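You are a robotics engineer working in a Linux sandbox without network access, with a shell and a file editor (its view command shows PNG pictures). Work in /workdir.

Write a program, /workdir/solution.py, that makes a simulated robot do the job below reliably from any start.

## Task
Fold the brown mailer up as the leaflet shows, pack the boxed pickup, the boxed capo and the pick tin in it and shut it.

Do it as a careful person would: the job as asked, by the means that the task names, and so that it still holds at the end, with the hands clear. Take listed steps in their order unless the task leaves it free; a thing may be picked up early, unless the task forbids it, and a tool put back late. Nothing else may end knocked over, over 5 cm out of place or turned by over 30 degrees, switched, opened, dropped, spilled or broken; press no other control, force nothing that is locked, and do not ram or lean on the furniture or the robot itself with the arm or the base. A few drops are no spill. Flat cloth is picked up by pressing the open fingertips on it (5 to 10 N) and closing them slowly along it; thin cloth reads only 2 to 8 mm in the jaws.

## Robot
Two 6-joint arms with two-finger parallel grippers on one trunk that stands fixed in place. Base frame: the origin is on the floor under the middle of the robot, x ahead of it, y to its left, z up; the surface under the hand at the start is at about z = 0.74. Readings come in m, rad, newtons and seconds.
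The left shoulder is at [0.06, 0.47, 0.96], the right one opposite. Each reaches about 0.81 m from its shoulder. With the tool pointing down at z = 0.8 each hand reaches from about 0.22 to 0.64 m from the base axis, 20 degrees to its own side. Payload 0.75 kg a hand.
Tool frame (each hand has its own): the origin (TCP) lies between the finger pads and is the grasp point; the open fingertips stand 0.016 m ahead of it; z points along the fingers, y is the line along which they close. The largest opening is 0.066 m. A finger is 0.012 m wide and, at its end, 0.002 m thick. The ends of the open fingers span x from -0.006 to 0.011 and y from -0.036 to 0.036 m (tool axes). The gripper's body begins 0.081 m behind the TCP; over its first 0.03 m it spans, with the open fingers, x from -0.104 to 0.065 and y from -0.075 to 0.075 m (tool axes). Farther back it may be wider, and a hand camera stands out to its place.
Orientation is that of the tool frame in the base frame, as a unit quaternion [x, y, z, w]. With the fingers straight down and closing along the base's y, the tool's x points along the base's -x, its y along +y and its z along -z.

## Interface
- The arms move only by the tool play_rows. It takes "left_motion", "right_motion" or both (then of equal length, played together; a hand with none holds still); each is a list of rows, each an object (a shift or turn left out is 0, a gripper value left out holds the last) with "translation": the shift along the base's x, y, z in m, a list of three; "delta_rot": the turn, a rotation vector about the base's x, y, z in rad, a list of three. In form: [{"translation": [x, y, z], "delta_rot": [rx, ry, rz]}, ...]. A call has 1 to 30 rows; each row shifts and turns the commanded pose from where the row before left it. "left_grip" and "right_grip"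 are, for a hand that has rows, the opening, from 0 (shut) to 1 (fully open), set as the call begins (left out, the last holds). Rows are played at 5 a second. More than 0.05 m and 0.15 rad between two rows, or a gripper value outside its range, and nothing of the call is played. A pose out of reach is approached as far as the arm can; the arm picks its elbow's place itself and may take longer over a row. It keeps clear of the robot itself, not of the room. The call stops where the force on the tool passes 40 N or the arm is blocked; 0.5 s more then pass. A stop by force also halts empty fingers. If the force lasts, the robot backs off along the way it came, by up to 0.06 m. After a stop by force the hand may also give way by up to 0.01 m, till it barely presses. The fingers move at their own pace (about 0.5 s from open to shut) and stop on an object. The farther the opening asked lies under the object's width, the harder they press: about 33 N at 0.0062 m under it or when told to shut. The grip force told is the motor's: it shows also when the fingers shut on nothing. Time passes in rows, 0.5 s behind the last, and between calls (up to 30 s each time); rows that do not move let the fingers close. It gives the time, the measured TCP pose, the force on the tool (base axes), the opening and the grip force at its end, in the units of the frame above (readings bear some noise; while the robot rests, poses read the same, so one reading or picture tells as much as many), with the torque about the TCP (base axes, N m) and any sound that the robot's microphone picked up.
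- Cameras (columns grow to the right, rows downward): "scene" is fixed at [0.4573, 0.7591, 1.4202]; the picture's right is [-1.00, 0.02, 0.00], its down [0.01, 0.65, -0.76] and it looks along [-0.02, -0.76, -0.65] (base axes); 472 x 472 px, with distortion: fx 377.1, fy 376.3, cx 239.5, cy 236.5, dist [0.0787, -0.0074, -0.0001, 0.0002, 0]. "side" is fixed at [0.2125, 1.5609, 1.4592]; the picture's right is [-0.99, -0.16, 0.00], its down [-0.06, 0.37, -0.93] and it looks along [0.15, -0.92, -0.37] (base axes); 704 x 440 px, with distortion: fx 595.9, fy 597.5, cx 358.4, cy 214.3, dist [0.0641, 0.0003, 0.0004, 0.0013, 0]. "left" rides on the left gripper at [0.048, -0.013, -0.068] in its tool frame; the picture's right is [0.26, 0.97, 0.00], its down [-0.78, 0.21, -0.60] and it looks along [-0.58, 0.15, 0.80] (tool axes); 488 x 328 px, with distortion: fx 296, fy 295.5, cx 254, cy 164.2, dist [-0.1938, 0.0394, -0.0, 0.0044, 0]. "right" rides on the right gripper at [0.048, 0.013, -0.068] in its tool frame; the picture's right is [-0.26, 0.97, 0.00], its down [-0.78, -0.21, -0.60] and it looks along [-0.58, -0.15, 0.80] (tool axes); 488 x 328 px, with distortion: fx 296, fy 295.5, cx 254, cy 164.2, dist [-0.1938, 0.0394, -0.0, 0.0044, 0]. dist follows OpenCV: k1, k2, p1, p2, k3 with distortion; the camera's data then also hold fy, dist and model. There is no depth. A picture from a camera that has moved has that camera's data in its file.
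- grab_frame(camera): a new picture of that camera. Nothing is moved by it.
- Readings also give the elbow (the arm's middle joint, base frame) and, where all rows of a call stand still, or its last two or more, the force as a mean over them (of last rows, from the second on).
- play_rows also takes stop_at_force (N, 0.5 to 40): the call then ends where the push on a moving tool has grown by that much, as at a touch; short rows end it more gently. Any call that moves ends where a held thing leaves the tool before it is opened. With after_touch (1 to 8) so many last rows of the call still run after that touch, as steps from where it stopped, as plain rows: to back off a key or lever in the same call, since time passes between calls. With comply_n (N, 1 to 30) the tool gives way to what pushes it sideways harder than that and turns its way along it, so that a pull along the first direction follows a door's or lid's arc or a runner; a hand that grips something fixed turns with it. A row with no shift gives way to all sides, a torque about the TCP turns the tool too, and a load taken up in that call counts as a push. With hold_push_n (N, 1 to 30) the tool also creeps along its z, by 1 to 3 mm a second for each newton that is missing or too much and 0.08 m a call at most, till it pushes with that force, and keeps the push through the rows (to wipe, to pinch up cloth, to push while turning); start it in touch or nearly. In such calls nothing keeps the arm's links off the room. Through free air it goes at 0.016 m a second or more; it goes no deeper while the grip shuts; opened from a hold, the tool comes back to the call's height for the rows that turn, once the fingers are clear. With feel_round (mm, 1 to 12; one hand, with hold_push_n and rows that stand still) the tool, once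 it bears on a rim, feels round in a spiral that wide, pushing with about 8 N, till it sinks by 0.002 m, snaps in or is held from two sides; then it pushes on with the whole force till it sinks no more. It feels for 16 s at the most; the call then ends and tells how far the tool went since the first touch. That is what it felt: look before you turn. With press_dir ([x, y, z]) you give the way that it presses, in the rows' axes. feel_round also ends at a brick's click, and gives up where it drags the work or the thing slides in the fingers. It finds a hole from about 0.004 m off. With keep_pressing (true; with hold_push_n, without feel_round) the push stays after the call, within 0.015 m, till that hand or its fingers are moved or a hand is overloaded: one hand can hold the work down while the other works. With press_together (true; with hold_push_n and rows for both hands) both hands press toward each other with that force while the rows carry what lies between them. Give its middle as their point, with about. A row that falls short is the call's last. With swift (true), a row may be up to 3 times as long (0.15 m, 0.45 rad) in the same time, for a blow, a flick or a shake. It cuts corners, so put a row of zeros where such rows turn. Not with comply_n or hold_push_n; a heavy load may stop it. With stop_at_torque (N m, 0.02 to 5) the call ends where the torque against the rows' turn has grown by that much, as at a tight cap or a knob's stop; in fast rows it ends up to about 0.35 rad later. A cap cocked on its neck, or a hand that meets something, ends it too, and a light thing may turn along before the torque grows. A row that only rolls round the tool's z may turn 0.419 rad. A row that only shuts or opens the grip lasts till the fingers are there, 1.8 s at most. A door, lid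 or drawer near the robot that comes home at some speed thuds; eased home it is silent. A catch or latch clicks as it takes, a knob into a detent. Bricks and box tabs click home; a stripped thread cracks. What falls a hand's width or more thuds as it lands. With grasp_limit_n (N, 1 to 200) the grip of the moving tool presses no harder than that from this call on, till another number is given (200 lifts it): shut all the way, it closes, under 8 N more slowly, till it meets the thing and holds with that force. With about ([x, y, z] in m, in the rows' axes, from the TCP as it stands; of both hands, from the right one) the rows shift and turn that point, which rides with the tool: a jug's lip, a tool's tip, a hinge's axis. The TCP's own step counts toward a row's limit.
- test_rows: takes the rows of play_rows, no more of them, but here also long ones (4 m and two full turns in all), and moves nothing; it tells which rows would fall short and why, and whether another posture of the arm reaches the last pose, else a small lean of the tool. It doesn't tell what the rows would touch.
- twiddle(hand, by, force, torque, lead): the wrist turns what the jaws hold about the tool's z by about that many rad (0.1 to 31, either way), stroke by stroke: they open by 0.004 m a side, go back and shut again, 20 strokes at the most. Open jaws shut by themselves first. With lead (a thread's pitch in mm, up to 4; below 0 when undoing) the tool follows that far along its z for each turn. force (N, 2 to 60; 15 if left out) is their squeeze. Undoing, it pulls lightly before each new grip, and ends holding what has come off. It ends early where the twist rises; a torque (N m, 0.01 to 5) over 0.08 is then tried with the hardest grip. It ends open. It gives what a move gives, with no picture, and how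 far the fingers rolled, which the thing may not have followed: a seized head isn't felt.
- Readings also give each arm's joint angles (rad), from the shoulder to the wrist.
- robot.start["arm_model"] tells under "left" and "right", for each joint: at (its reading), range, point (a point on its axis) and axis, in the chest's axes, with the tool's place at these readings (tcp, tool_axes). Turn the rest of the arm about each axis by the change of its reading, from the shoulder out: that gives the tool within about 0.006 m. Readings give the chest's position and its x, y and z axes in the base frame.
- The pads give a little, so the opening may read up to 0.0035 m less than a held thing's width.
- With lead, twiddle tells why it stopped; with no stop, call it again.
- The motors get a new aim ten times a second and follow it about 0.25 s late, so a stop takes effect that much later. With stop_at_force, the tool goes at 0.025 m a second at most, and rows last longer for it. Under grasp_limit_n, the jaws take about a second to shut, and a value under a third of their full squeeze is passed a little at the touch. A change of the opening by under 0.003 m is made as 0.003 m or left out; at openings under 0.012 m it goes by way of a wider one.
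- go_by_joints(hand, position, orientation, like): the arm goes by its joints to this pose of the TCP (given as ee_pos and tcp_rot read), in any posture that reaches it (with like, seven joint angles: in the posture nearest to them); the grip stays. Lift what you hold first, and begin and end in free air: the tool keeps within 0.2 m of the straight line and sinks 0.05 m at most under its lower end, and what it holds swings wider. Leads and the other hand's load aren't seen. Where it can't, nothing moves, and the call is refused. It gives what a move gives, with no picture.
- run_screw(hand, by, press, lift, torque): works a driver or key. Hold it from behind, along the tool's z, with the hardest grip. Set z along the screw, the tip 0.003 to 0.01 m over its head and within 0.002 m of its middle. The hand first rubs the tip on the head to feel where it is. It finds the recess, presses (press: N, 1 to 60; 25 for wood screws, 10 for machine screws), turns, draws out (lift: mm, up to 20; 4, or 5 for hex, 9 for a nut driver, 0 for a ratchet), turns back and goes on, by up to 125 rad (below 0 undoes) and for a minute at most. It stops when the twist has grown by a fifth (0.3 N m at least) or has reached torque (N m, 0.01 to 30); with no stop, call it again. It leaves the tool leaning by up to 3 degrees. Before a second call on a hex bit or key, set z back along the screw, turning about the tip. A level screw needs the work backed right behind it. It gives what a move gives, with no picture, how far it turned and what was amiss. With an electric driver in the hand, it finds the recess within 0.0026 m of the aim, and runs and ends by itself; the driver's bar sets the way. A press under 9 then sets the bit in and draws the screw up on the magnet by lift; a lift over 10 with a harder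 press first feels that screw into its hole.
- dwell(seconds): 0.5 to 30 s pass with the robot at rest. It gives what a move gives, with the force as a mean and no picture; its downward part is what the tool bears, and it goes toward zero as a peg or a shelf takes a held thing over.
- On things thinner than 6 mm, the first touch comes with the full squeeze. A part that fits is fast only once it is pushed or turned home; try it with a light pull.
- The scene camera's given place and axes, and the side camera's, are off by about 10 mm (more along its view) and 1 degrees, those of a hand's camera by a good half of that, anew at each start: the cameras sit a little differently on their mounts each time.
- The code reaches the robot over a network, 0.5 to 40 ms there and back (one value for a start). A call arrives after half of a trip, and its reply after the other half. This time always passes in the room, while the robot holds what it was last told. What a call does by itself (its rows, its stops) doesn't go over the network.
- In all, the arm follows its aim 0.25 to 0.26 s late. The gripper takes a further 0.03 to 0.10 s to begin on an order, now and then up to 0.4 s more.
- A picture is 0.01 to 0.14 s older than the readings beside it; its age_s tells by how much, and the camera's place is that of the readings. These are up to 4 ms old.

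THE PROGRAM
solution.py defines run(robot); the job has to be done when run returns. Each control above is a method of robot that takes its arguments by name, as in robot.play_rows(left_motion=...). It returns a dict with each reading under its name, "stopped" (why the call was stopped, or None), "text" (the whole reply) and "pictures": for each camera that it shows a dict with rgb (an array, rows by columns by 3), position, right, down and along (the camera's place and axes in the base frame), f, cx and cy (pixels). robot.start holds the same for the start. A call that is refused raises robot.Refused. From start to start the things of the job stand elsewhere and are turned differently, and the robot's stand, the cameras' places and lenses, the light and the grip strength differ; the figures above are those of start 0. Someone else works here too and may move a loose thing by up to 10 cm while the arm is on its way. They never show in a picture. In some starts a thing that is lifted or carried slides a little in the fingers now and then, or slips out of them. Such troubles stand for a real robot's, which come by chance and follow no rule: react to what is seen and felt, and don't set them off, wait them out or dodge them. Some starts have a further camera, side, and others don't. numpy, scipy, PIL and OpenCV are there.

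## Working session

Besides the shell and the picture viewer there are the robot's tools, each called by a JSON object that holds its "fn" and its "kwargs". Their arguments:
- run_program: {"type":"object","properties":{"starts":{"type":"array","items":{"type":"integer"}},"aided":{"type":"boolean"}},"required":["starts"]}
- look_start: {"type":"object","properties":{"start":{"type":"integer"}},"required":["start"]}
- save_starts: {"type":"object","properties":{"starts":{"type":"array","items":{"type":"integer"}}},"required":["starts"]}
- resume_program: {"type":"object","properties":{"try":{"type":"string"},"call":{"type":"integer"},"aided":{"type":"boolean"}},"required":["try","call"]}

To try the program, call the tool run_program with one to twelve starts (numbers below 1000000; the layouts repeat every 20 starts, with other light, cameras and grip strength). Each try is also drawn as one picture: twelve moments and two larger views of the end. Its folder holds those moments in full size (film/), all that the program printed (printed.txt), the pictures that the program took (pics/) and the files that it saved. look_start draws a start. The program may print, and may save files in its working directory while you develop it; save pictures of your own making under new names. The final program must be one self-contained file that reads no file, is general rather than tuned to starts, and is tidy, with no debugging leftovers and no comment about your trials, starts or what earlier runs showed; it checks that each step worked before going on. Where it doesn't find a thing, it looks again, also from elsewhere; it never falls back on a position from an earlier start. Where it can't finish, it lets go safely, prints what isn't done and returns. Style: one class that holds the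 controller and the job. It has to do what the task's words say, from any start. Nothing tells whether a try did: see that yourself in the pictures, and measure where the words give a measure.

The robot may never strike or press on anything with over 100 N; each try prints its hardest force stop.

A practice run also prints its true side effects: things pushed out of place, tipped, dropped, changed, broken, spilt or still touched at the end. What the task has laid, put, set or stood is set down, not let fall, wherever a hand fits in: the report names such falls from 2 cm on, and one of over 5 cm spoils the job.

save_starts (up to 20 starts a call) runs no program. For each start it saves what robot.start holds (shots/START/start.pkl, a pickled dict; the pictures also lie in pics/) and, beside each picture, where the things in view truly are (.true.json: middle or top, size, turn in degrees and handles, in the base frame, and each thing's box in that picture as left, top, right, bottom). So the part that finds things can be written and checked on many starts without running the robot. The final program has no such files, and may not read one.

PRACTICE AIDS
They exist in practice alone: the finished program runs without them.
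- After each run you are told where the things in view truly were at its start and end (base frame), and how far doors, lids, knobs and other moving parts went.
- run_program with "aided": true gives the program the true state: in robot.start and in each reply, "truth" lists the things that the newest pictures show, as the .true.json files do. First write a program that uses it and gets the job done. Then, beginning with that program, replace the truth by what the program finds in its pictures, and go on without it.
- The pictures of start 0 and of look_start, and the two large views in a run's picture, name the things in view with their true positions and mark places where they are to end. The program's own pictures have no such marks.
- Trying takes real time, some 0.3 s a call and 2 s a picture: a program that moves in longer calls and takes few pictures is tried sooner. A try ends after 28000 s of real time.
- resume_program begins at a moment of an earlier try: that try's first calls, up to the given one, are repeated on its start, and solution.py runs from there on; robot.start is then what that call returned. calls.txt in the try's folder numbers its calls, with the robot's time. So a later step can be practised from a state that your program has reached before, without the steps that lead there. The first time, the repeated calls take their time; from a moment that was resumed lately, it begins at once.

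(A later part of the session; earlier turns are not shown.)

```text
truly, at the start (base frame, m): brown mailer middle [0.283, 0.055, 0.741], turned -123.0 degrees; boxed pickup middle [0.256, -0.338, 0.76], turned -35.0 degrees; brown mailer inside top [0.286, 0.053, 0.743], turned -123.0 degrees; boxed capo middle [0.344, -0.212, 0.758], turned -35.0 degrees; pick tin middle [0.3, -0.275, 0.757], turned -35.0 degrees; red goods board middle [0.299, -0.276, 0.744], turned -35.0 degrees; brown mailer back wall middle [0.364, 0.003, 0.741], turned to -0.0 degrees (shut 90.0, open 0.0); brown mailer lid middle [0.443, -0.048, 0.741], turned to -0.0 degrees (shut 90.0, open 0.0); brown mailer left back ear middle [0.432, 0.111, 0.741], turned to 0.0 degrees (shut 90.0, open 0.0); orange patch cord middle [0.569, -0.364, 0.752]; brown mailer right back ear middle [0.293, -0.103, 0.741], turned to 0.0 degrees (shut 90.0, open 0.0); brown mailer left outer wall middle [0.358, 0.171, 0.741], turned to 0.0 degrees (shut 90.0, open 0.0); brown mailer left lid wing middle [0.507, 0.05, 0.741], turned to 0.0 degrees (shut 90.0, open 0.0); orange jack plug middle [0.552, -0.246, 0.756], turned -179.0 degrees; brown mailer right outer wall middle [0.208, -0.06, 0.741], turned to 0.0 degrees (shut 90.0, open 0.0); brown mailer right lid wing middle [0.379, -0.147, 0.741], turned to 0.0 degrees (shut 90.0, open 0.0)
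truly, at the end (base frame, m): brown mailer middle [0.382, 0.126, 0.741], turned -91.0 degrees; boxed pickup middle [0.388, 0.121, 0.754], turned -178.0 degrees; brown mailer inside top [0.386, 0.126, 0.743], turned -91.0 degrees; boxed capo middle [0.384, 0.069, 0.752], turned 179.0 degrees; pick tin middle [0.382, 0.181, 0.751], turned -178.0 degrees; red goods board middle [0.299, -0.277, 0.744], turned -35.0 degrees; brown mailer left wall top middle [0.384, 0.226, 0.811], turned to 82.4 degrees (shut 90.0, open 0.0); brown mailer left outer wall middle [0.384, 0.23, 0.776], turned to 89.6 degrees (shut 90.0, open 0.0); brown mailer left inner wall middle [0.384, 0.222, 0.777], turned to 97.0 degrees (shut 90.0, open 0.0); brown mailer left lid wing middle [0.384, 0.216, 0.782], turned to 95.4 degrees (shut 90.0, open 0.0); brown mailer left back ear middle [0.417, 0.226, 0.774], turned to 89.6 degrees (shut 90.0, open 0.0); orange jack plug middle [0.552, -0.246, 0.756], turned -179.0 degrees; brown mailer lid middle [0.383, 0.126, 0.808], turned to 91.1 degrees (shut 90.0, open 0.0); orange jack plug middle [0.586, -0.246, 0.756], turned -180.0 degrees; orange patch cord middle [0.569, -0.364, 0.752]; brown mailer front wall middle [0.321, 0.127, 0.776], turned to 89.2 degrees (shut 90.0, open 0.0)
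truly, parts that move: brown mailer back wall turns from 90 (shut) to 0 (open) degrees: -0 at the start, -0.5 to 91.2 on the way, 91.1 at the end; brown mailer lid turns from 90 (shut) to 0 (open) degrees: -0 at the start, -3 to 91.1 on the way, 91.1 at the end; brown mailer left back ear turns from 90 (shut) to 0 (open) degrees: 0 at the start, 0 to 153.4 on the way, 89.6 at the end; brown mailer right back ear turns from 90 (shut) to 0 (open) degrees: 0 at the start, 0 to 156.6 on the way, 89.6 at the end; brown mailer left outer wall turns from 90 (shut) to 0 (open) degrees: 0 at the start, 0 to 90.4 on the way, 89.6 at the end; brown mailer left lid wing turns from 90 (shut) to 0 (open) degrees: 0 at the start, 0 to 160.7 on the way, 95.4 at the end; brown mailer right outer wall turns from 90 (shut) to 0 (open) degrees: 0 at the start, 0 to 90.4 on the way, 89.6 at the end; brown mailer right lid wing turns from 90 (shut) to 0 (open) degrees: 0 at the start, -1.3 to 161.8 on the way, 96.2 at the end
last done: shutting the lid cpu 50

start 614: the program ran to its end; ended at 2458 s after 1579 calls; force stops 0; side effects: none; picture: runs/072_start614/film.png
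truly, at the start (base frame, m): brown mailer middle [0.293, 0.119, 0.741], turned -103.0 degrees; boxed pickup middle [0.414, -0.248, 0.76], turned 113.0 degrees; brown mailer inside top [0.297, 0.118, 0.743], turned -103.0 degrees; boxed capo middle [0.273, -0.308, 0.758], turned 113.0 degrees; pick tin middle [0.344, -0.278, 0.757], turned 113.0 degrees; brown mailer right back ear middle [0.356, -0.026, 0.741], turned to 0.0 degrees (shut 90.0, open 0.0); brown mailer back wall middle [0.386, 0.098, 0.741], turned to -0.0 degrees (shut 90.0, open 0.0); brown mailer right outer wall middle [0.262, -0.015, 0.741], turned to 0.0 degrees (shut 90.0, open 0.0); brown mailer right wall top middle [0.253, -0.052, 0.741], turned to 0.0 degrees (shut 90.0, open 0.0); brown mailer right lid wing middle [0.452, -0.038, 0.741], turned to 0.0 degrees (shut 90.0, open 0.0); orange patch cord middle [0.569, -0.364, 0.752]; brown mailer lid middle [0.478, 0.077, 0.741], turned to -0.0 degrees (shut 90.0, open 0.0); red goods board middle [0.345, -0.277, 0.744], turned 113.0 degrees; brown mailer right inner wall middle [0.245, -0.089, 0.741], turned to 0.0 degrees (shut 90.0, open 0.0); orange jack plug middle [0.552, -0.246, 0.756], turned -179.0 degrees; brown mailer right front ear middle [0.172, 0.016, 0.741], turned to -0.0 degrees (shut 90.0, open 0.0)
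truly, at the end (base frame, m): brown mailer middle [0.384, 0.133, 0.741], turned -91.0 degrees; boxed pickup middle [0.386, 0.123, 0.754], turned 1.0 degrees; brown mailer inside top [0.388, 0.133, 0.743], turned -91.0 degrees; boxed capo middle [0.382, 0.078, 0.752], turned -1.0 degrees; pick tin middle [0.383, 0.188, 0.751], turned 2.0 degrees; red goods board middle [0.345, -0.277, 0.744], turned 113.0 degrees; brown mailer left wall top middle [0.387, 0.233, 0.811], turned to 80.5 degrees (shut 90.0, open 0.0); brown mailer left front ear middle [0.353, 0.234, 0.775], turned to 89.6 degrees (shut 90.0, open 0.0); brown mailer left outer wall middle [0.387, 0.236, 0.776], turned to 89.7 degrees (shut 90.0, open 0.0); brown mailer left inner wall middle [0.387, 0.229, 0.778], turned to 98.8 degrees (shut 90.0, open 0.0); brown mailer left lid wing middle [0.388, 0.221, 0.783], turned to 97.9 degrees (shut 90.0, open 0.0); brown mailer left back ear middle [0.42, 0.232, 0.774], turned to 89.6 degrees (shut 90.0, open 0.0); orange jack plug middle [0.552, -0.246, 0.756], turned -179.0 degrees; orange jack plug middle [0.586, -0.246, 0.756], turned -180.0 degrees; orange patch cord middle [0.569, -0.364, 0.752]; brown mailer lid middle [0.385, 0.133, 0.808], turned to 91.2 degrees (shut 90.0, open 0.0)
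truly, parts that move: brown mailer right back ear turns from 90 (shut) to 0 (open) degrees: 0 at the start, 0 to 147.5 on the way, 89.6 at the end; brown mailer back wall turns from 90 (shut) to 0 (open) degrees: -0 at the start, -0.5 to 92.2 on the way, 91 at the end; brown mailer right outer wall turns from 90 (shut) to 0 (open) degrees: 0 at the start, 0 to 90.3 on the way, 89.6 at the end; brown mailer right wall top turns from 90 (shut) to 0 (open) degrees: 0 at the start, 0 to 156.6 on the way, 83.7 at the end; brown mailer right lid wing turns from 90 (shut) to 0 (open) degrees: 0 at the start, -2.5 to 166.6 on the way, 99.1 at the end; brown mailer lid turns from 90 (shut) to 0 (open) degrees: -0 at the start, -12.5 to 91.3 on the way, 91.2 at the end; brown mailer right inner wall turns from 90 (shut) to 0 (open) degrees: 0 at the start, -1.7 to 117.1 on the way, 95.7 at the end; brown mailer right front ear turns from 90 (shut) to 0 (open) degrees: -0 at the start, -28.6 to 145.4 on the way, 89.5 at the end
TROUBLE 345 the left top panel stands at 3 degrees ['left_hook', 'fold_up', 'expect']
TROUBLE 502 the edge did not come up ['right_hook', 'fold_up', 'fold_flat', 'catch_edge']
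TROUBLE 599 the right top panel stands at 5 degrees ['right_hook', 'fold_up', 'expect']
TROUBLE 676 the right top panel stands at 7 degrees ['right_hook', 'fold_up', 'expect']
TROUBLE 1375 the lid is not to be seen ['lid', 'see_lid']
WRONG 1401 False {} {} [ 2.  8. -1.]
TROUBLE 1425 the lid is not to be seen ['lid', 'see_lid']
TROUBLE 1475 the lid is not to be seen ['lid', 'see_lid']
TROUBLE 1522 the lid is not to be seen ['lid', 'see_lid']
last done: shutting the lid cpu 73
```

```bash
cd /workdir; ls runs | grep 072; for s in 605 607 614; do echo == $s; awk '/^CHECK 16 /{f=1} f' runs/072_start$s/out.txt | cut -c1-170 | head -60; done
```

```text
072_start402
072_start406
072_start511
072_start518
072_start519
072_start604
072_start605
072_start607
072_start609
072_start610
072_start613
072_start614
== 605
CHECK 16 1052 t=1620 [387. 130. -91.] RO=90 RT=86 RFE=90 RBE=90 RI=94 F=89 B=89 RW=99 LO=90 LBE=90 LT=82 LFE=90 LI=98 LW=96 T=56
1058 look l1 211:0.98 e[-0.7  0.8  0.6] d1.2 
1062 0,57,62: box[ 1.  1. -1.] L=1 T=60 w62.0 e[-1.  1.  1.]
1064 5,82,62: box[ 1.  1. -1.] L=5 T=81 w62.0 e[-2.  1.  2.]
1066 10,99,56: box[ 1.  1. -1.] L=9 T=97 w56.1 e[-2.  2.  4.]
1068 18,103,46: box[ 1.  1. -1.] L=14 T=101 w45.9 e[-1.  2.  5.]
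1070 30,108,46: box[ 1.  1. -1.] L=23 T=106 w46.8 e[0. 4. 8.]
1072 42,111,46: box[ 1.  1. -1.] L=37 T=111 w47.1 e[1. 3. 5.]
1074 55,112,46: box[ 1.  1. -1.] L=52 w47.1 e[1. 1. 3.]
1076 68,112,46: box[ 2.  3. -1.] L=67 T=109 w47.1 e[ 2. -0.  0.]
INJECT tuck 1076
1081 73: box[ 4.  7. -1.] B=87 L=63 T=99 w47.4 e[ 4. 11. 19.]
1083 78: box[ 3.  7. -1.] B=91 L=77 T=65 w55.8 e[-0.  2.  2.]
1085 84: box[ 3.  8. -1.] L=83 w66.0 e[-0.  3.  1.]
1087 91: box[ 4.  8. -1.] F=91 L=86 T=52 w65.4 e[1. 3. 6.]
1089 pressed: box[ 4.  8. -1.] T=46 w65.7 e[1. 3. 5.]
1093 free: box[ 4.  8. -1.] L=59 T=52 w65.7 e[-1.  1. -2.]
1102 look l2 212:0.97 e[-1.6  0.4  0.1] d0.0 L=57(55)~0 T=53(52)~0
Trouble in shutting the lid: the lid does not stay down.
TROUBLE 1102 the lid does not stay down ['lid']
1105 trouble: box[ 0.  2. -0.] L=55 w65.7 e[ 0.  0. -1.] w66.0 e[ 0. -0.  0.]
1120 look l1 147:0.98 e[-1.   1.2  0.4] d1.1 
1126 look l1 190:0.98 e[-1.5  1.1  0.5] d1.1 
1132 pinch: box[ 1.  2. -0.] T=56 w1.9 e[-0.  1. -0.]
1134 bent back: box[ 2.  4. -1.] B=89 L=-31 w1.9 e[ 2. -0.  6.]
1139 reopened: box[ 2.  3. -0.] L=1 T=56 w24.8 e[-1. -1. -1.]
1143 look l1 245:0.91 e[0.1 0.  1.2] d1.4 L=1(1)~0
1147 1,57,62: box[ 0. -0. -1.]  w61.7 e[-0.  1.  1.]
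1149 5,82,62: box[ 0. -0. -1.] L=7 T=78 w61.7 e[0. 0. 2.]
1151 10,99,56: box[ 0. -0. -1.] L=13 T=94 w55.8 e[ 0. -1.  2.]
1153 18,103,46: box[ 0. -0. -1.] L=21 T=100 w45.9 e[ 0. -1.  2.]
1155 30,108,46: box[ 0. -0. -1.] L=33 T=104 w46.2 e[ 0. -1.  2.]
1157 42,111,46: box[ 1.  3. -1.] L=45 w46.2 e[ 1. -1.  1.]
1159 55,112,46: box[ 1.  5. -1.] L=57 w46.2 e[ 1. -1.  0.]
1161 68,112,46: box[ 3.  8. -1.]  w48.4 e[ 6.  4. 14.]
1163 73: box[ 3.  9. -1.] F=88 B=87 L=63 T=96 w47.4 e[ 6. 11. 20.]
1165 78: box[ 3.  9. -1.] B=91 L=78 T=65 w54.2 e[2. 4. 1.]
1167 84: box[ 3.  9. -2.] L=83 w66.0 e[0. 3. 1.]
1169 91: box[ 3.  9. -2.] F=91 L=86 T=52 w65.7 e[1. 4. 5.]
1171 pressed: box[ 3.  9. -2.] T=47 w66.0 e[0. 4. 5.]
1175 free: box[ 3.  9. -2.] L=59 T=52 w66.0 e[ 1.  1. -1.]
1183 look l2 153:0.90 e[-2.9  0.6  1. ] d0.0 L=56(55)~0 T=53(52)~0
Trouble in shutting the lid: the lid does not stay down.
TROUBLE 1183 the lid does not stay down ['lid']
1186 trouble: box[ 1.  3. -1.] L=55 w66.0 e[ 0.  1. -0.] w66.0 e[ 1. -3.  2.]
1200 look l1 170:0.92 e[-1.2  0.7  0.6] d1.2 
1206 look l1 168:0.92 e[-2.1  0.7  0.9] d1.0 
1211 pinch: box[ 1.  2. -1.] T=55 w1.9 e[-0.  0. -1.]
1213 bent back: box[ 3.  3. -1.] B=89 L=-31 w1.9 e[ 2. -0.  6.]
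1218 reopened: box[2. 2. 0.] L=1 T=56 w24.8 e[ 1. -2. -2.]
1222 look l1 185:0.92 e[ 3.6  1.  -0.2] d1.5 L=2(1)~0
1226 2,55,62: box[ 1. -4.  0.] T=61 w62.0 e[ 1. -0. -2.]
1228 5,82,62: box[ 1. -4.  0.] L=6 T=84 w62.0 e[ 1. -0. -0.]
1230 10,99,56: box[ 1. -4.  0.] L=11 T=98 w56.1 e[1. 0. 3.]
1232 18,103,46: box[ 1. -3.  0.] L=21 T=104 w46.5 e[ 1. -1.  0.]
1234 30,108,46: box[ 1. -3.  0.] L=33 T=107 w46.5 e[ 2. -3.  0.]
1236 42,111,46: box[ 2.  1. -1.] L=45 w46.5 e[ 2. -2. -1.]
1238 55,112,46: box[ 2.  3. -1.] L=58 T=103 w46.2 e[ 3. -2. -1.]
1240 68,112,46: box[ 4.  9. -1.]  w48.4 e[ 7.  5. 14.]
1242 73: box[ 4.  9. -1.] F=89 B=86 L=64 T=97 w47.1 e[ 7. 12. 20.]
== 607
CHECK 16 1213 t=2062 [383. 131. -91.] RI=98 RT=82 B=90 RO=90 RBE=90 F=90 RFE=90 L=-7 LO=90 LBE=90 LT=82 LI=97 LW=98 LFE=90 RW=96 T=55
1219 look l1 229:0.91 e[1.8 1.5 0.3] d1.1 
1223 0,57,62: box[ 2. -2. -0.] L=-9 T=80 w61.9 e[ 1. -2.  1.]
1225 5,82,62: box[ 2. -2. -0.] L=-3 T=93 w61.9 e[ 1. -2.  2.]
1227 10,99,56: box[ 2. -2. -0.]  w55.9 e[ 1.  4. 17.]
1229 18,103,46: box[ 2. -2. -0.] L=6 T=89 w45.8 e[ 2.  8. 27.]
1231 30,108,46: box[ 2.  5. -0.] tilt27 L=65 T=70 w45.5 e[ 2. -0. 16.]
1233 42,111,46: box[ 4. 44. -6.] L=62 T=64 w45.8 e[ 1. -3.  2.]
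1235 55,112,46: box[ 4. 44. -6.] L=67 w46.0 e[-1. -2.  1.]
1237 68,112,46: box[ 4. 44. -6.] L=73 w46.0 e[-1. -1.  0.]
1239 73: box[ 6. 46. -6.]  w46.0 e[ 1. -0.  2.]
1241 78: box[ 6. 49. -7.]  w55.9 e[ 0. -0.  1.]
1243 84: box[ 6. 53. -7.] T=66 w65.8 e[-0. -1.  0.]
1245 91: box[ 6. 53. -7.] L=77 T=69 w65.8 e[ 0. -2.  0.]
1247 pressed: box[ 6. 53. -7.]  w65.8 e[-6. -7. -8.]
1251 free: box[ 9. 59. -7.] L=48 T=66 w65.8 e[-1.  0.  0.]
1259 look l2 249:0.05 e[-38.8   4.5   0.4] d0.0 L=48(44)~0 T=56(63)~0
Trouble in shutting the lid: the lid is not to be seen.
TROUBLE 1259 the lid is not to be seen ['lid', 'see_lid']
1262 trouble: box[-1. 39. -0.] L=44 T=63 w65.8 e[-1. -1. -1.] w66.0 e[-1. -1.  3.]
1276 look l1 156:1.00 e[3.  2.3 0.4] d1.2 L=44(44)~0 T=62(63)~1
1282 look l1 138:0.99 e[3.2 3.  0.2] d1.1 
1287 pinch: box[ 3. -2. -0.] T=57 w1.8 e[-1.  0.  0.]
1289 bent back: box[ 5.  8. -0.] tilt23 L=8 T=42 w1.8 e[-1.  1.  9.]
1294 reopened: box[ 2.  1. -1.] L=24 T=50 w24.7 e[-2. -1. -2.]
1299 look l1 245:0.90 e[3.9 2.5 1.2] d1.3 L=22(24)~0
1303 22,54,62: box[ 3. -4. -1.] L=26 T=54 w61.9 e[-1. -0. -1.]
1305 22,82,62: box[ 4. -3. -1.] L=33 T=69 w62.1 e[-1. -2. -1.]
1307 22,99,56: box[ 4.  5. -2.] L=37 T=75 w56.4 e[ 1. -2.  1.]
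1309 22,103,46: box[ 5.  8. -2.] L=39 w46.5 e[ 0. -2.  1.]
1311 30,108,46: box[ 4. 10. -3.] L=48 w46.5 e[ 0. -2.  1.]
1313 42,111,46: box[ 4. 10. -3.] L=58 w46.5 e[-0. -2.  0.]
1315 55,112,46: box[ 4. 11. -3.] L=69 w46.5 e[-0. -2.  0.]
1317 68,112,46: box[ 4. 12. -3.] L=80 w46.5 e[ 0. -1. -1.]
1319 73: box[ 4. 13. -3.] L=77 T=69 w46.5 e[1. 0. 0.]
1321 78: box[ 4. 13. -3.] L=80 T=63 w55.9 e[-1.  2.  1.]
1323 84: box[ 4. 13. -3.] L=85 T=61 w66.0 e[-2.  3.  2.]
1325 91: box[ 5. 14. -3.] L=87 T=48 w65.3 e[-1.  4.  8.]
1327 pressed: box[ 5. 14. -3.] T=45 w66.0 e[-2.  3.  8.]
1331 free: box[ 4. 13. -3.] L=62 T=51 w65.8 e[-2.  0.  0.]
1339 look l2 204:0.99 e[3.5 2.  0.4] d0.0 L=55(55)~0 T=49(51)~0
Trouble in shutting the lid: the lid does not stay down.
TROUBLE 1339 the lid does not stay down ['lid']
1342 trouble: box[ 3. -3. -0.] L=55 w65.8 e[-0. -1. -2.] w66.0 e[-2. -1. -4.]
1355 look l1 173:0.93 e[3.5 2.3 0.3] d1.2 
1361 look l1 203:0.93 e[3.4 2.3 0.2] d1.2 
1367 pinch: box[ 4. -2. -0.] T=56 w1.8 e[-1. -0.  1.]
1369 bent back: box[ 4. 13. -1.] tilt39 L=31 T=33 w1.8 e[ 0. -0.  4.]
1374 reopened: box[-4.  5. -4.] L=37 T=50 w24.7 e[-2. -1. -1.]
1379 look l1 180:0.89 e[ 4.4  2.  -0. ] d1.3 L=40(37)~1
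1383 40,55,62: box[ 3. -4.  0.] L=43 T=56 w61.9 e[-1. -3. -1.]
1385 40,82,62: box[ 3. -3. -1.] L=49 T=72 w62.1 e[-0. -4. -2.]
1387 40,99,56: box[ 4.  8. -2.] L=52 T=74 w56.4 e[ 0. -3. -0.]
1389 40,103,46: box[ 5. 13. -3.] L=55 T=66 w46.8 e[-1. -2. -1.]
1391 40,108,46: box[ 5. 14. -4.] T=68 w46.8 e[-0. -3.  0.]
1393 42,111,46: box[ 5. 15. -4.] T=70 w46.8 e[-0. -3.  1.]
1395 55,112,46: box[ 5. 16. -4.] L=67 w46.5 e[-0. -2.  1.]
1397 68,112,46: box[ 5. 16. -4.] L=78 w46.8 e[-1. -1.  1.]
1399 73: box[ 5. 16. -4.] T=62 w46.8 e[-1. -1.  1.]
1401 78: box[ 5. 16. -4.] L=81 w55.9 e[-1. -0.  1.]
== 614
CHECK 16 1329 t=2095 [387. 133. -92.] RBE=90 B=90 RO=90 RT=84 RW=99 L=-9 RI=96 RFE=90 LT=80 LI=99 LO=90 LFE=90 LBE=90 F=90 LW=98 T=57
1335 look l1 186:0.72 e[ 0.4 -1.7 -0.1] d1.4 
1339 0,57,62: box[-2. -0.  0.] T=74 w61.9 e[ 0. -1.  3.]
1341 5,82,62: box[-2. -0.  0.] L=-1 T=89 w61.9 e[ 0. -1.  5.]
1343 10,99,56: box[-2. -0.  0.] L=4 T=101 w55.9 e[ 0. -1.  5.]
1345 18,103,46: box[-2. -0.  0.] L=14 w46.4 e[ 1. -0.  8.]
1347 30,108,46: box[-2. -0.  0.] L=26 T=105 w46.7 e[ 1.  1. 10.]
1349 42,111,46: box[-2. -1.  0.] L=38 T=110 w46.0 e[ 1.  0. 10.]
1351 55,112,46: box[-1. -0.  1.] L=53 w46.0 e[ 2. -1.  6.]
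1353 68,112,46: box[-1.  1.  1.] L=68 T=109 w46.0 e[ 3. -3.  3.]
1355 73: box[-1.  3.  0.] L=72 T=103 w45.2 e[2. 1. 6.]
1357 78: box[-2.  3.  0.] L=77 T=100 w56.6 e[1. 3. 4.]
1359 84: box[-2.  2.  0.] L=83 T=96 w66.1 e[0. 4. 4.]
1361 91: box[-2.  1.  0.] L=90 T=90 w65.7 e[0. 2. 5.]
1363 pressed: box[-2.  1.  0.]  w66.1 e[-1.  2.  3.]
1367 free: box[-3.  0.  1.]  w65.7 e[ 0. -1.  3.]
1375 look l2 162:0.67 e[ 1.4 -0.3 -0.6] d0.0 L=45(91)~0 T=56(88)~0
Trouble in shutting the lid: the lid is not to be seen.
TROUBLE 1375 the lid is not to be seen ['lid', 'see_lid']
1378 trouble: box[-0. -1.  1.]  w65.7 e[ 0. -2.  2.] w65.7 e[ 2. -2.  3.]
1391 look l1 255:0.93 e[ 0.8  3.2 -0.6] d1.3 L=84(91)~1 T=74(88)~12
1395 look l2 188:0.79 e[ 1.2  3.  -0.8] d0.9 L=84(91)~0 T=85(88)~2
1401 look l1 166:0.92 e[ 2.2  8.1 -0.7] d1.1 L=84(91)~1
WRONG 1401 False {} {} [ 2.  8. -1.]
1405 73: box[ 8. -2.  1.]  w45.6 e[ 1. -1.  1.]
1407 78: box[ 8. -2.  1.]  w55.9 e[ 1. -1.  2.]
1409 84: box[ 8. -2.  1.]  w65.7 e[ 2. -0.  2.]
1411 91: box[ 8. -2.  1.]  w65.4 e[ 1. -1.  3.]
1413 pressed: box[ 8. -2.  1.]  w65.7 e[ 0. -1.  3.]
1417 free: box[ 7. -3.  1.]  w65.7 e[ 1. -2.  2.]
1425 look l2 163:0.68 e[ 0.6  0.2 -0.9] d0.0 L=87(91)~0 T=90(88)~0
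Trouble in shutting the lid: the lid is not to be seen.
TROUBLE 1425 the lid is not to be seen ['lid', 'see_lid']
1428 trouble: box[ 0. -1.  1.]  w65.7 e[-1. -0.  0.] w65.7 e[ 3. -2. -3.]
1441 look l1 140:0.89 e[ 2.5 -0.2 -0.3] d1.7 
1447 LOST left 1 [-2.5  0.2  0.3]
1451 look l1 209:0.70 e[ 1.9  0.3 -0.4] d1.5 
1455 73: box[ 0. -2.  0.]  w45.6 e[-1. -1.  2.]
1457 78: box[ 0. -2.  0.]  w55.9 e[1. 1. 2.]
1459 84: box[ 0. -2.  0.]  w65.7 e[-0.  0.  3.]
1461 91: box[ 0. -2.  0.]  w65.4 e[-0. -0.  3.]
1463 pressed: box[ 0. -2.  0.]  w65.7 e[-1. -1.  3.]
1467 free: box[ 0. -2.  0.]  w65.7 e[-1. -0.  2.]
1475 look l2 170:0.67 e[ 3.3  0.5 -0.9] d0.0 L=91(91)~0 T=90(88)~0
Trouble in shutting the lid: the lid is not to be seen.
TROUBLE 1475 the lid is not to be seen ['lid', 'see_lid']
1478 trouble: box[ 1. -3.  1.]  w65.7 e[-1. -1.  2.] w65.7 e[ 2. -2. -3.]
1492 look l1 266:0.85 e[ 0.2 -4.6 -0.2] d1.4 
1498 look l1 193:0.85 e[-0.5 -2.9 -0.3] d1.2 
1502 73: box[-3.  0.  0.]  w45.6 e[-1. -0.  3.]
1504 78: box[-3.  0.  0.]  w55.9 e[-1.  1.  3.]
1506 84: box[-3.  0.  0.]  w65.7 e[-0. -0.  2.]
1508 91: box[-3.  0.  0.]  w65.4 e[-0.  1.  3.]
1510 pressed: box[-3.  0.  0.]  w65.7 e[-1.  0.  3.]
1514 free: box[-3.  0.  0.]  w65.7 e[0. 0. 3.]
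1522 look l2 165:0.68 e[ 2.   0.8 -0.7] d0.0 L=89(91)~0 T=90(88)~0
Trouble in shutting the lid: the lid is not to be seen.
TROUBLE 1522 the lid is not to be seen ['lid', 'see_lid']
1525 trouble: box[ 1. -2.  1.]  w65.7 e[-2. -2.  2.] w65.7 e[ 1. -1. -5.]
1538 look l1 146:0.80 e[-0.2 -0.4 -0.6] d1.3 
```

```bash
cd /workdir; cat src/b2_see.py
```

```text
    # ---- fitting the mailer's shape to pictures

    def view_from(self, hand, pose, picture):
        """A picture of a hand's camera, with all that is needed to fit the mailer to it."""
        other = OTHER[hand]
        return dict(picture, hand=hand, joints=self.joints(hand, pose), key=object(),
                    arm=self.arm_points(other, self.tip(other), self.width(other)))

    def snap(self, hand):
        self.wait(0.5)
        picture = self.call('grab_frame', camera=hand)['pictures'][hand]
        view = self.view_from(hand, camera_of(picture) @ inverse(self.mount[hand]), picture)
        view['brightness'] = brightness_of(view['rgb'])
        dark = view['brightness'] < 0.42
        self.blind[hand] += 0.25 * (dark - self.blind[hand])
        view['fingers'] = cv2.dilate(np.uint8(dark & (self.blind[hand] > 0.75)), np.ones((5, 5))) > 0
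        view['warmth'] = np.where(view['fingers'], np.nan, warmth_of(view['rgb']))
        return view

    def camera(self, view, errors, shake=np.zeros(6)):
        """Where a camera truly was, given its arm's errors: six of the joints and six of the mount."""
        hand = view['hand']
        return self.chain(hand, view['joints'] + errors[:6])[0] @ self.mount[hand] @ nudge(errors[6:] + shake)

    def belief(self):
        """All that is taken to be known, in the form that the fits work on."""
        return {'spot': spot_of(self.box), **{hand: self.errors[hand].copy() for hand in HANDS},
                **{panel: np.array([float(angle)]) for panel, angle in self.folds.items()}}

    def believe(self, state):
        self.seen, self.box = state, on_table(*state['spot'])
        self.folds = {panel: state[panel][0] for panel in PANELS}

    def seen_panels(self, view, state):
        """The poses of all panels, and last of the fingertips, in a camera's axes."""
        hand = view['hand']
        camera = self.camera(view, state[hand], state.get(view['key'], np.zeros(6)))
        panels = inverse(camera) @ on_table(*state['spot']) @ stacked_poses(tuple(state[panel][0] for panel in PANELS))
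        return np.vstack([panels, inverse(self.mount[hand] @ nudge(state[hand][6:]))[None]])

    def outline(self, view, state):
        """The edge points that a view should show: panel, place on it, pixel and outward direction in the picture."""
        poses = self.seen_panels(view, state)
        if 'arm' in view:
            panels, points, along, out = skyline(poses)
        else:
            panels, points, along, out = finger_edges()
            along, out = along @ poses[-1, :3, :3].T, out @ poses[-1, :3, :3].T
        rays = placed(poses, panels, points)
        pixels = project(view, rays)
        normals = unit((project(view, rays + along) - pixels)[:, ::-1] * (1, -1) + 1e-9)
        normals *= np.sign((normals * (project(view, rays + out) - pixels)).sum(1))[:, None]
        keep = np.flatnonzero(in_frame(view, pixels) & (rays[:, 2] > 30))
        if 'arm' in view:
            keep = keep[unhidden(rays[keep], apply(inverse(self.camera(view, state[view['hand']])), view['arm']))]
        return panels[keep], points[keep], pixels[keep], normals[keep]

    def slopes(self, view, state, spreads, panels, points, pixels, normals):
        """How far each edge point moves outward in the picture when an unknown changes by its spread."""
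        columns = []
        for name, spread in spreads.items():
            for change in np.diag(spread) / 100:
                moved = pixels
                if name in (view['hand'], view['key'], 'spot', *PANELS):
                    changed = {**state, name: state.get(name, 0) + change}
                    moved = project(view, placed(self.seen_panels(view, changed), panels, points))
                columns.append(((moved - pixels) * normals).sum(1) * 100)
        return np.array(columns).T

    def fit(self, views, state, spreads, reaches=(24, 14, 8, 5, 4), shake=1):
        """Change the unknowns, each within about its spread, until the edges match the pictures."""
        spreads = {**spreads, **{view['key']: shake * CAMERA_SHAKE for view in views}}
        state = {**{view['key']: np.zeros(6) for view in views}, **state}
        usual = {name: state[name] * (name in ('spot', *PANELS)) for name in spreads}
        scale, ends = np.concatenate(list(spreads.values())), np.cumsum([len(spread) for spread in spreads.values()])
        change = np.concatenate([state[name] - usual[name] for name in spreads]) / scale
        for reach in reaches:
            slopes, gaps = [], []
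            for view in views:
                outline = self.outline(view, state)
                gap, _ = find_edges(view['warmth'], *outline[2:], reach)
                slopes.append(self.slopes(view, state, spreads, *(part[~np.isnan(gap)] for part in outline)))
                gaps.append(gap[~np.isnan(gap)])
            slopes, gaps, step = np.vstack(slopes), np.concatenate(gaps), np.zeros(len(scale))
            for width in np.geomspace(reach, max(reach / 5, 0.8), 6):
                weights = 1 / (1 + ((gaps - slopes @ step) / width) ** 2) ** 2 / (EDGE_NOISE ** 2 + width ** 2)
                knowledge = slopes.T @ (slopes * weights[:, None]) + np.eye(len(scale))
                step = np.linalg.solve(knowledge, slopes.T @ (weights * gaps) - change)
            change += step
            state.update({name: usual[name] + part for name, part in zip(spreads, np.split(change * scale, ends))})
        doubt = np.sqrt(np.diag(np.linalg.inv(knowledge))) * scale
        return state, dict(zip(spreads, np.split(doubt, ends)))

    def on_bare_table(self, view, state, panels, points):
        """Which edge points have the middle of the table behind them."""
        camera = self.camera(view, state[view['hand']])
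        rays = placed(self.seen_panels(view, state), panels, points) @ camera[:3, :3].T
        behind = camera[:2, 3] + rays[:, :2] * (camera[2, 3] - TABLE) / np.maximum(-rays[:, 2:], 1)
        return ((behind > BARE_TABLE[0]) & (behind < BARE_TABLE[1])).all(1)

    def agreement(self, views, state, panel=None, within=2.5):
        """For each edge point that can be seen, of the mailer or of one panel, whether the picture has an edge there."""
        agreed = []
        for view in views:
            panels, points, pixels, normals = self.outline(view, state)
            gap, seen = find_edges(view['warmth'], pixels, normals, int(within) + 1)
            lit = sample(view['brightness'], pixels + 6 * normals) > 0.3
            seen &= (abs(gap) < within) | (lit & self.on_bare_table(view, state, panels, points))
            agreed += list((abs(gap) < within)[seen & (np.isin(panels, BRANCHES[panel]) if panel else True)])
        return np.array(agreed, float)

    def search(self, view, state):
        """The three spots near the believed one at which the mailer's skyline would best part card from table."""
        poses = self.seen_panels(view, state)
        panels, points, _, out = (part[::3] for part in skyline(poses))
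        eye, scores = inverse(self.camera(view, state[view['hand']])), []
        pairs = apply(inverse(eye @ on_table(*state['spot'])), np.vstack([placed(poses, panels, points) + far * out for far in (-11, 11)]))
        spots = state['spot'] + grid(-SEARCH_SPAN, SEARCH_SPAN, np.array([12, 12, 3.5]))
        for some in np.array_split(spots, 60):
            inside, outside = np.split(sample(view['warmth'], project(view, apply(eye @ on_table(*some.T), pairs))), 2, axis=1)
            scores.append(np.nansum(np.clip(inside - outside, -0.07, 0.07) - 0.015, axis=1))
        scores = np.concatenate(scores)
        for _ in range(3):
            best = spots[scores.argmax()]
            scores[(abs(spots - best) < (30, 30, 10)).all(1)] = -np.inf
            yield best

    def scan(self, views, state, panels):
        """The state with the angles for some folds that suit the pictures best."""
        ranges = [np.arange(-3.0, GREATEST_FOLDS.get(panel.split()[-1], 115), 4.5) for panel in panels]
        states = [{**state, **dict(zip(panels, np.transpose([angles])))} for angles in itertools.product(*ranges)]
        return max(states, key=lambda state: (self.agreement(views, state, within=4) - 0.5).sum())

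    def recognise(self, views, spreads, unsure=(), shake=1):
        """The state that explains some views, and its doubts; None if there is none."""
        belief = self.belief()
        for spot in itertools.chain([belief['spot']], self.search(views[-1], belief)):
            state, doubt = self.fit(views, {**belief, 'spot': spot}, spreads, shake=shake)
            for panel in unsure:
                agreed = self.agreement(views, state, panel)
                if len(agreed) > 5 and not mostly(agreed, 5):
                    chain = [panel] + [child for child in unsure if PANELS[child][0] == panel][:1]
                    state, doubt = self.fit(views, self.scan(views, state, chain), spreads, (8, 5, 4))
            if all(mostly(self.agreement([view], state), 30) for view in views):
                return state, doubt
        return None

    # ---- looking

    def would_tell(self, view, state, spreads):
        """What a view would tell about some unknowns, in units of their spreads, and from how many edge points."""
        outline = panels, points, pixels, _ = self.outline(view, state)
        good = (sample(self.blind[view['hand']], pixels) < 0.5) & self.on_bare_table(view, state, panels, points)
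        slopes = self.slopes(view, state, {**spreads, view['key']: 2 * CAMERA_SHAKE}, *(part[good] for part in outline))
        told = slopes.T @ slopes / (2 * EDGE_NOISE) ** 2
        return told[:-6, :-6] - told[:-6, -6:] @ np.linalg.solve(told[-6:, -6:] + np.eye(6), told[-6:, :-6]), good.sum()

    def vantages(self, hand, targets, distances, dip=48):
        """Free poses, drawn by chance, from which a hand's camera looks down at one of some points."""
        obstacles = self.obstacles(hand)
        for _ in range(3000):
            bearing, toward = self.random.uniform(0, 360, 2)
            pose = hand_pose((0, 0, 0), bearing, self.random.uniform(0, 55), toward)
            camera = pose @ self.mount[hand]
            if -camera[2, 2] < cos_sin(dip)[1]:
                continue
            pose[:3, 3] = self.random.choice(targets) - apply(camera, (0, 0, self.random.uniform(*distances)))
            points = apply(pose, gripper_points(OPEN))
            if (points[:, 2].min() > TABLE + 70 and (points[:, :2] @ FREE_SPACE[:, :2].T < FREE_SPACE[:, 2]).all()
                    and (pose @ self.mount[hand])[0, 3] > PLATFORM_EDGE + 35 and self.slack(hand, pose[None]) > 0.1
                    and obstacles.query(self.arm_points(hand, pose, OPEN), distance_upper_bound=45)[0].min() > 40):
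                yield pose

    def view(self, hand, spreads, wanted, views, far=False):
        """Take the picture that adds most to what some views tell about the wanted unknowns."""
        state = self.belief()
        known = sum((self.would_tell(view, state, spreads)[0] for view in views), np.eye(sum(map(len, spreads.values()))))
        weights = np.concatenate([np.full(len(spread), (name in wanted) / len(spread)) for name, spread in spreads.items()])
        card = self.card_points()

        def worth(pose):
            view = self.view_from(hand, pose, self.robot.start['pictures'][hand])
            view['joints'] -= self.errors[hand][:6]
            told, count = self.would_tell(view, state, spreads)
            doubts = np.diag(np.linalg.inv(known + told))
            way = abs(view['joints'] - self.read_joints(hand)) @ (1, 1, 1, 0.4, 0.4, 0.3)
            return (1.5 if far else 0.7) * np.log(1 + min(count, 300 if far else 130)) - weights @ np.log(doubts) - way / 5

        poses = list(itertools.islice(self.vantages(hand, (card + card.mean(0)) / 2, (340, 470) if far else (210, 380)), 40))
        if not poses:
            raise Trouble(f'the {hand} hand has no room to look from')
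        self.travel(hand, max(poses, key=worth), grip=OPEN)
        return self.snap(hand)

    def look(self, hand, steady=False):
        """Find where the mailer lies and how its panels stand; if it has lain steady, it should be near where it was."""
        before, views, lost, unsure = spot_of(self.box), [], False, [panel for panel in PANELS if panel in self.unsure]
        for _ in range(6):
            spreads = {'spot': SPOT_SPREAD / (3 if steady else 1), **self.fold_spreads(unsure)}
            view = self.view(hand, spreads, ('spot', *unsure), views, lost)
            views, doubt, lost = self.take_in(view, views, spreads, unsure)
            if doubt and (doubt['spot'] < (2.2, 2.2, 1)).all() and all(
                    doubt[panel] < 4 and mostly(self.agreement(views, self.seen, panel), 5) for panel in unsure):
                break
        if not views:
            raise Trouble('the mailer is not to be seen')
        self.unsure.clear()
        if steady and not self.lies_at(before, SPOT_SPREAD):
            self.look(hand)

    def see_lid(self, hand):
        """Look whether the lid has stayed down, or has sprung back with its flap out."""
        self.folds.update(lid=55, tuck=56)
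        spreads, views = {'spot': SPOT_SPREAD, 'lid': np.array([8.0]), 'tuck': np.array([8.0])}, []
        for _ in range(2):
            views.append(self.view(hand, spreads, ('spot', 'lid'), views))
        self.believe(self.likeliest(views, spreads))
        self.noted(views, (self.seen, {'spot': np.zeros(3), 'lid': [0], 'tuck': [0]}), ('lid', 'tuck'))  #DEV
        if not mostly(self.agreement(views, self.seen), 60):
            raise Trouble('the lid is not to be seen')
        self.unsure.clear()

    def likeliest(self, views, spreads):
        states = [self.fit(views, {**self.belief(), 'lid': np.array([lid]), 'tuck': np.array([tuck])}, spreads)[0]
                  for lid, tuck in ((90.0, 90.0), (58.0, 56.0), (42.0, 56.0))]
        return max(states, key=lambda state: (self.agreement(views, state) - 0.75).sum())

    def take_in(self, view, views, spreads, unsure):
        """Fit a new view together with earlier ones, else alone; gives the views now believed, their doubts, and if it is lost."""
        for some in ([views + [view]] if views else []) + [[view]]:
            found = self.recognise(some, spreads, unsure)
            self.noted(some, found, unsure)  #DEV
            if found and (len(some) > len(views) or len(views) < 2 or not self.lies_at(found[0]['spot'], (15, 15, 5))):
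                self.believe(found[0])
                return some, found[1], False
        return views, None, not found

    def fold_spreads(self, unsure):
        """How far the panels may stand from their believed angles; those that were worked on may stand anyhow."""
        numbers = {number for panel, angle in self.folds.items() if abs(angle) > 4 or panel in unsure for number in BRANCHES[panel]}
        walled = self.folds['left inner'] > 45
        return {panel: np.array([12.0 if panel in unsure else 2.5 if walled else 5.0]) for number, panel in enumerate(PANELS)
                if number in (BRANCHES['lid'] if walled else numbers) and 'inner' not in panel}

    def calibrate(self, count):
        """Learn the errors of the arms and their cameras from many views of the flat blank."""
        spreads = {'spot': np.array([20, 20, 6.0]), **dict.fromkeys(HANDS, ARM_ERRORS)}
        for _ in range(3):
            views, fingers = [], []
            for hand in HANDS:
                own = []
                for _ in range(count + 5):
                    view = self.view(hand, spreads, [hand], views + own, far=not own)
                    found = self.recognise([view], {'spot': spreads['spot']}, shake=12)
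                    self.noted([view], found)  #DEV
                    if found:
                        view['floor'] = self.seen_panels(view, found[0])[0]
                        own.append(view)
                        self.believe(found[0])
                    if len(own) == count:
                        break
                else:
                    raise Trouble('the blank is not to be seen')
                views += own
                fingers.append(dict(own[0], key=object(), warmth=-0.2 * np.median([view['brightness'] for view in own], 0)))
                del fingers[-1]['arm']
                self.park(hand)
            if self.reconcile(views, fingers, spreads):
                return
        raise Trouble('the views of the blank do not agree')

    def reconcile(self, views, fingers, spreads):
        """Fit the arms' errors to views that each have been fitted alone; tells whether all of them then agree."""
        state = self.belief()
        for view in views:
            off = inverse(self.camera(view, state[view['hand']] * (np.arange(12) < 6))) @ self.box @ inverse(view['floor'])
            state[view['key']] = np.r_[off[:3, 3], turn_between(np.eye(4), off)] - state[view['hand']][6:]
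        state, _ = self.fit(views, state, spreads, (6, 8, 5))
        state, doubt = self.fit(views + fingers, state, spreads, (12, 8, 5, 3))
        shakes = [np.linalg.norm(state[view['key']] / CAMERA_SHAKE) for view in views]
        self.calibrated(views, fingers, state, doubt, shakes)  #DEV
        if max(shakes) > 9 or not all(mostly(self.agreement([view], state), 20) for view in views):
            return False
        self.believe(state)
        self.table_tint = np.nanmedian([self.tint_around(view, state) for view in views if view['hand'] == 'right'], 0)
        for hand in HANDS:
            self.errors[hand] = state[hand]
            self.resume(hand, self.sent[hand])
        return True

    def tint_around(self, view, state):
        _, _, pixels, normals = self.outline(view, state)
        return [np.nanmedian(sample(layer + 0 * view['warmth'], pixels + 8 * normals)) for layer in np.moveaxis(tint_of(view['rgb']), -1, 0)]

    # ---- seeing the goods

    def tinted(self, view, tint, within):
        """The pixels of the right camera's picture that have a tint."""
        off = np.linalg.norm(tint_of(view['rgb']) - self.table_tint - tint, axis=-1)
        return cv2.medianBlur(np.uint8((off < within) & ~view['fingers']), 3)

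    def pixels_of(self, view, points):
        return project(view, apply(inverse(self.camera(view, self.errors[view['hand']])), points))

    def share_of(self, view, mask, points):
        """The share of those points that a view can show which lie in a mask."""
        pixels = self.pixels_of(view, points)
        shown = sample(1.0 * view['fingers'], pixels) < 0.5
        return (sample(1.0 * mask, pixels[shown]) > 0.5).sum() / max(shown.sum(), 1)

    def fit_block(self, view, hull, size):
        """The pose of a block that best fills a convex outline in a picture, and how many mm the outline is off."""
        camera = self.camera(view, self.errors['right'])
        lens = np.array([[view['f'], 0, view['cx']], [0, view['fy'], view['cy']], [0, 0, 1]])
        rays = np.c_[cv2.undistortPoints(hull.astype(float), lens, view['dist'])[:, 0], np.ones(len(hull))] @ camera[:3, :3].T
        eye, top = camera[:3, 3], TABLE + BOARD + size[2]
        ways = np.array(cos_sin(np.arange(0, 360, 10)))

        def reach(rays):
            """How far what lies along some rays extends each way, at the height of the block's top."""
            return ((eye[:2] + rays[:, :2] * (eye[2] - top) / np.maximum(-rays[:, 2:], 0.01)) @ ways).max(0)

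        def gaps(spot):
            gaps = reach(apply(shift(BOARD * UP) @ on_table(*spot), BLOCK * size) - eye) - seen
            return gaps - np.clip(gaps.mean(), -2, 4)

        seen = reach(rays)
        middle = ways @ seen / 18
        best = least_squares(gaps, min(((*middle, yaw) for yaw in range(0, 180, 15)), key=lambda spot: gaps(spot).std()), loss='soft_l1')
        return shift(BOARD * UP) @ on_table(*best.x), abs(best.fun).mean()

    def good_in(self, view, name, tolerance):
        """The pose and the size of one of the goods, which may also lie on its side, if a view shows it."""
        (length, width, height), (tint, within), _ = GOODS[name]
        mask, found = self.tinted(view, tint, within), []
        for hull in hulls_of(mask):
            for size, handicap in (((length, width, height), 0), ((length, height, width), 1.2)):
                pose, off = self.fit_block(view, hull, size)
                around = apply(pose, (BLOCK * np.add(size, (44, 44, 0)))[(BLOCK[:, 2] > 0) & (abs(BLOCK[:, :2]).max(1) > 0.4)])
                if off + handicap < tolerance and np.hypot(*pose[:2, 3]) < 800 and self.share_of(view, mask, around) < 0.2:
                    found.append((off + handicap, pose, size))
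        self.noted_good(view, name, found)  #DEV
        return min(found, key=lambda one: one[0])[1:] if found else None

    def peer(self, points, distances):
        """Take a steep picture with the right camera that shows as many of some points as can be."""
        card, picture = self.box @ stacked_poses(tuple(self.folds.values())), self.robot.start['pictures']['right']

        def worth(pose):
            eye = inverse(pose @ self.mount['right'] @ nudge(self.errors['right'][6:]))
            rays = apply(eye, points)
            hidden = cv2.dilate(self.blind['right'], np.ones((25, 25)))
            shown = (sample(hidden, project(picture, rays)) < 0.5) & in_frame(picture, project(picture, rays), 20)
            way = abs(self.joints('right', pose) - self.read_joints('right')) @ (1, 1, 1, 0.4, 0.4, 0.3)
            return 20 * (shown & ~on_card(eye @ card, rays, 0.98)).mean() - 2 * eye[2, 2] - way / 2

        middle = points.mean(0) + self.random.normal(0, 25, (50, 3))
        for dip, farther in ((55, 1), (46, 1.15), (38, 1.4)):
            poses = list(itertools.islice(self.vantages('right', middle, np.multiply(distances, farther), dip), 60))
            if len(poses) > 4:
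                self.travel('right', max(poses, key=worth), grip=OPEN)
                return self.snap('right')
        raise Trouble('the right hand has no room to look from')

    def find_good(self, name, last=None):
        """Look for one of the goods from near where it was last seen, else all over the table."""
        areas = iter(GOODS_AREAS)
        for _ in range(12):
            if last:
                last, before = self.good_in(self.peer(apply(last[0], BLOCK * np.add(last[1], (20, 20, 0))), (180, 250)), name, 3.2), last
                if last and np.linalg.norm((last[0] - before[0])[:3, 3]) < 25:
                    return last
            elif area := next(areas, None):
                last = self.good_in(self.peer(apply(on_table(*area, 0), BLOCK * (200, 200, 0)), (300, 430)), name, 6)
        raise Trouble(f'the {name} is not to be seen')

    def lies_packed(self, name):
        """Whether one of the goods shows at its place in the mailer, where shade deepens its tint."""
        size, (tint, within), x = GOODS[name]
        top = apply(self.box @ shift(x, 0, CARD) @ spin(UP, 90), (BLOCK * size * (0.6, 0.6, 1))[BLOCK[:, 2] > 0])
        for _ in range(3):
            view = self.peer(top, (200, 300))
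            self.noted_good(view, name, [])  #DEV
            mask = np.max([self.tinted(view, np.multiply(tint, deeper), within) for deeper in (1, 1.35, 1.7)], 0)
            if self.share_of(view, cv2.dilate(mask, np.ones((15, 15))), top) > 0.5:
                return True
        return False
```

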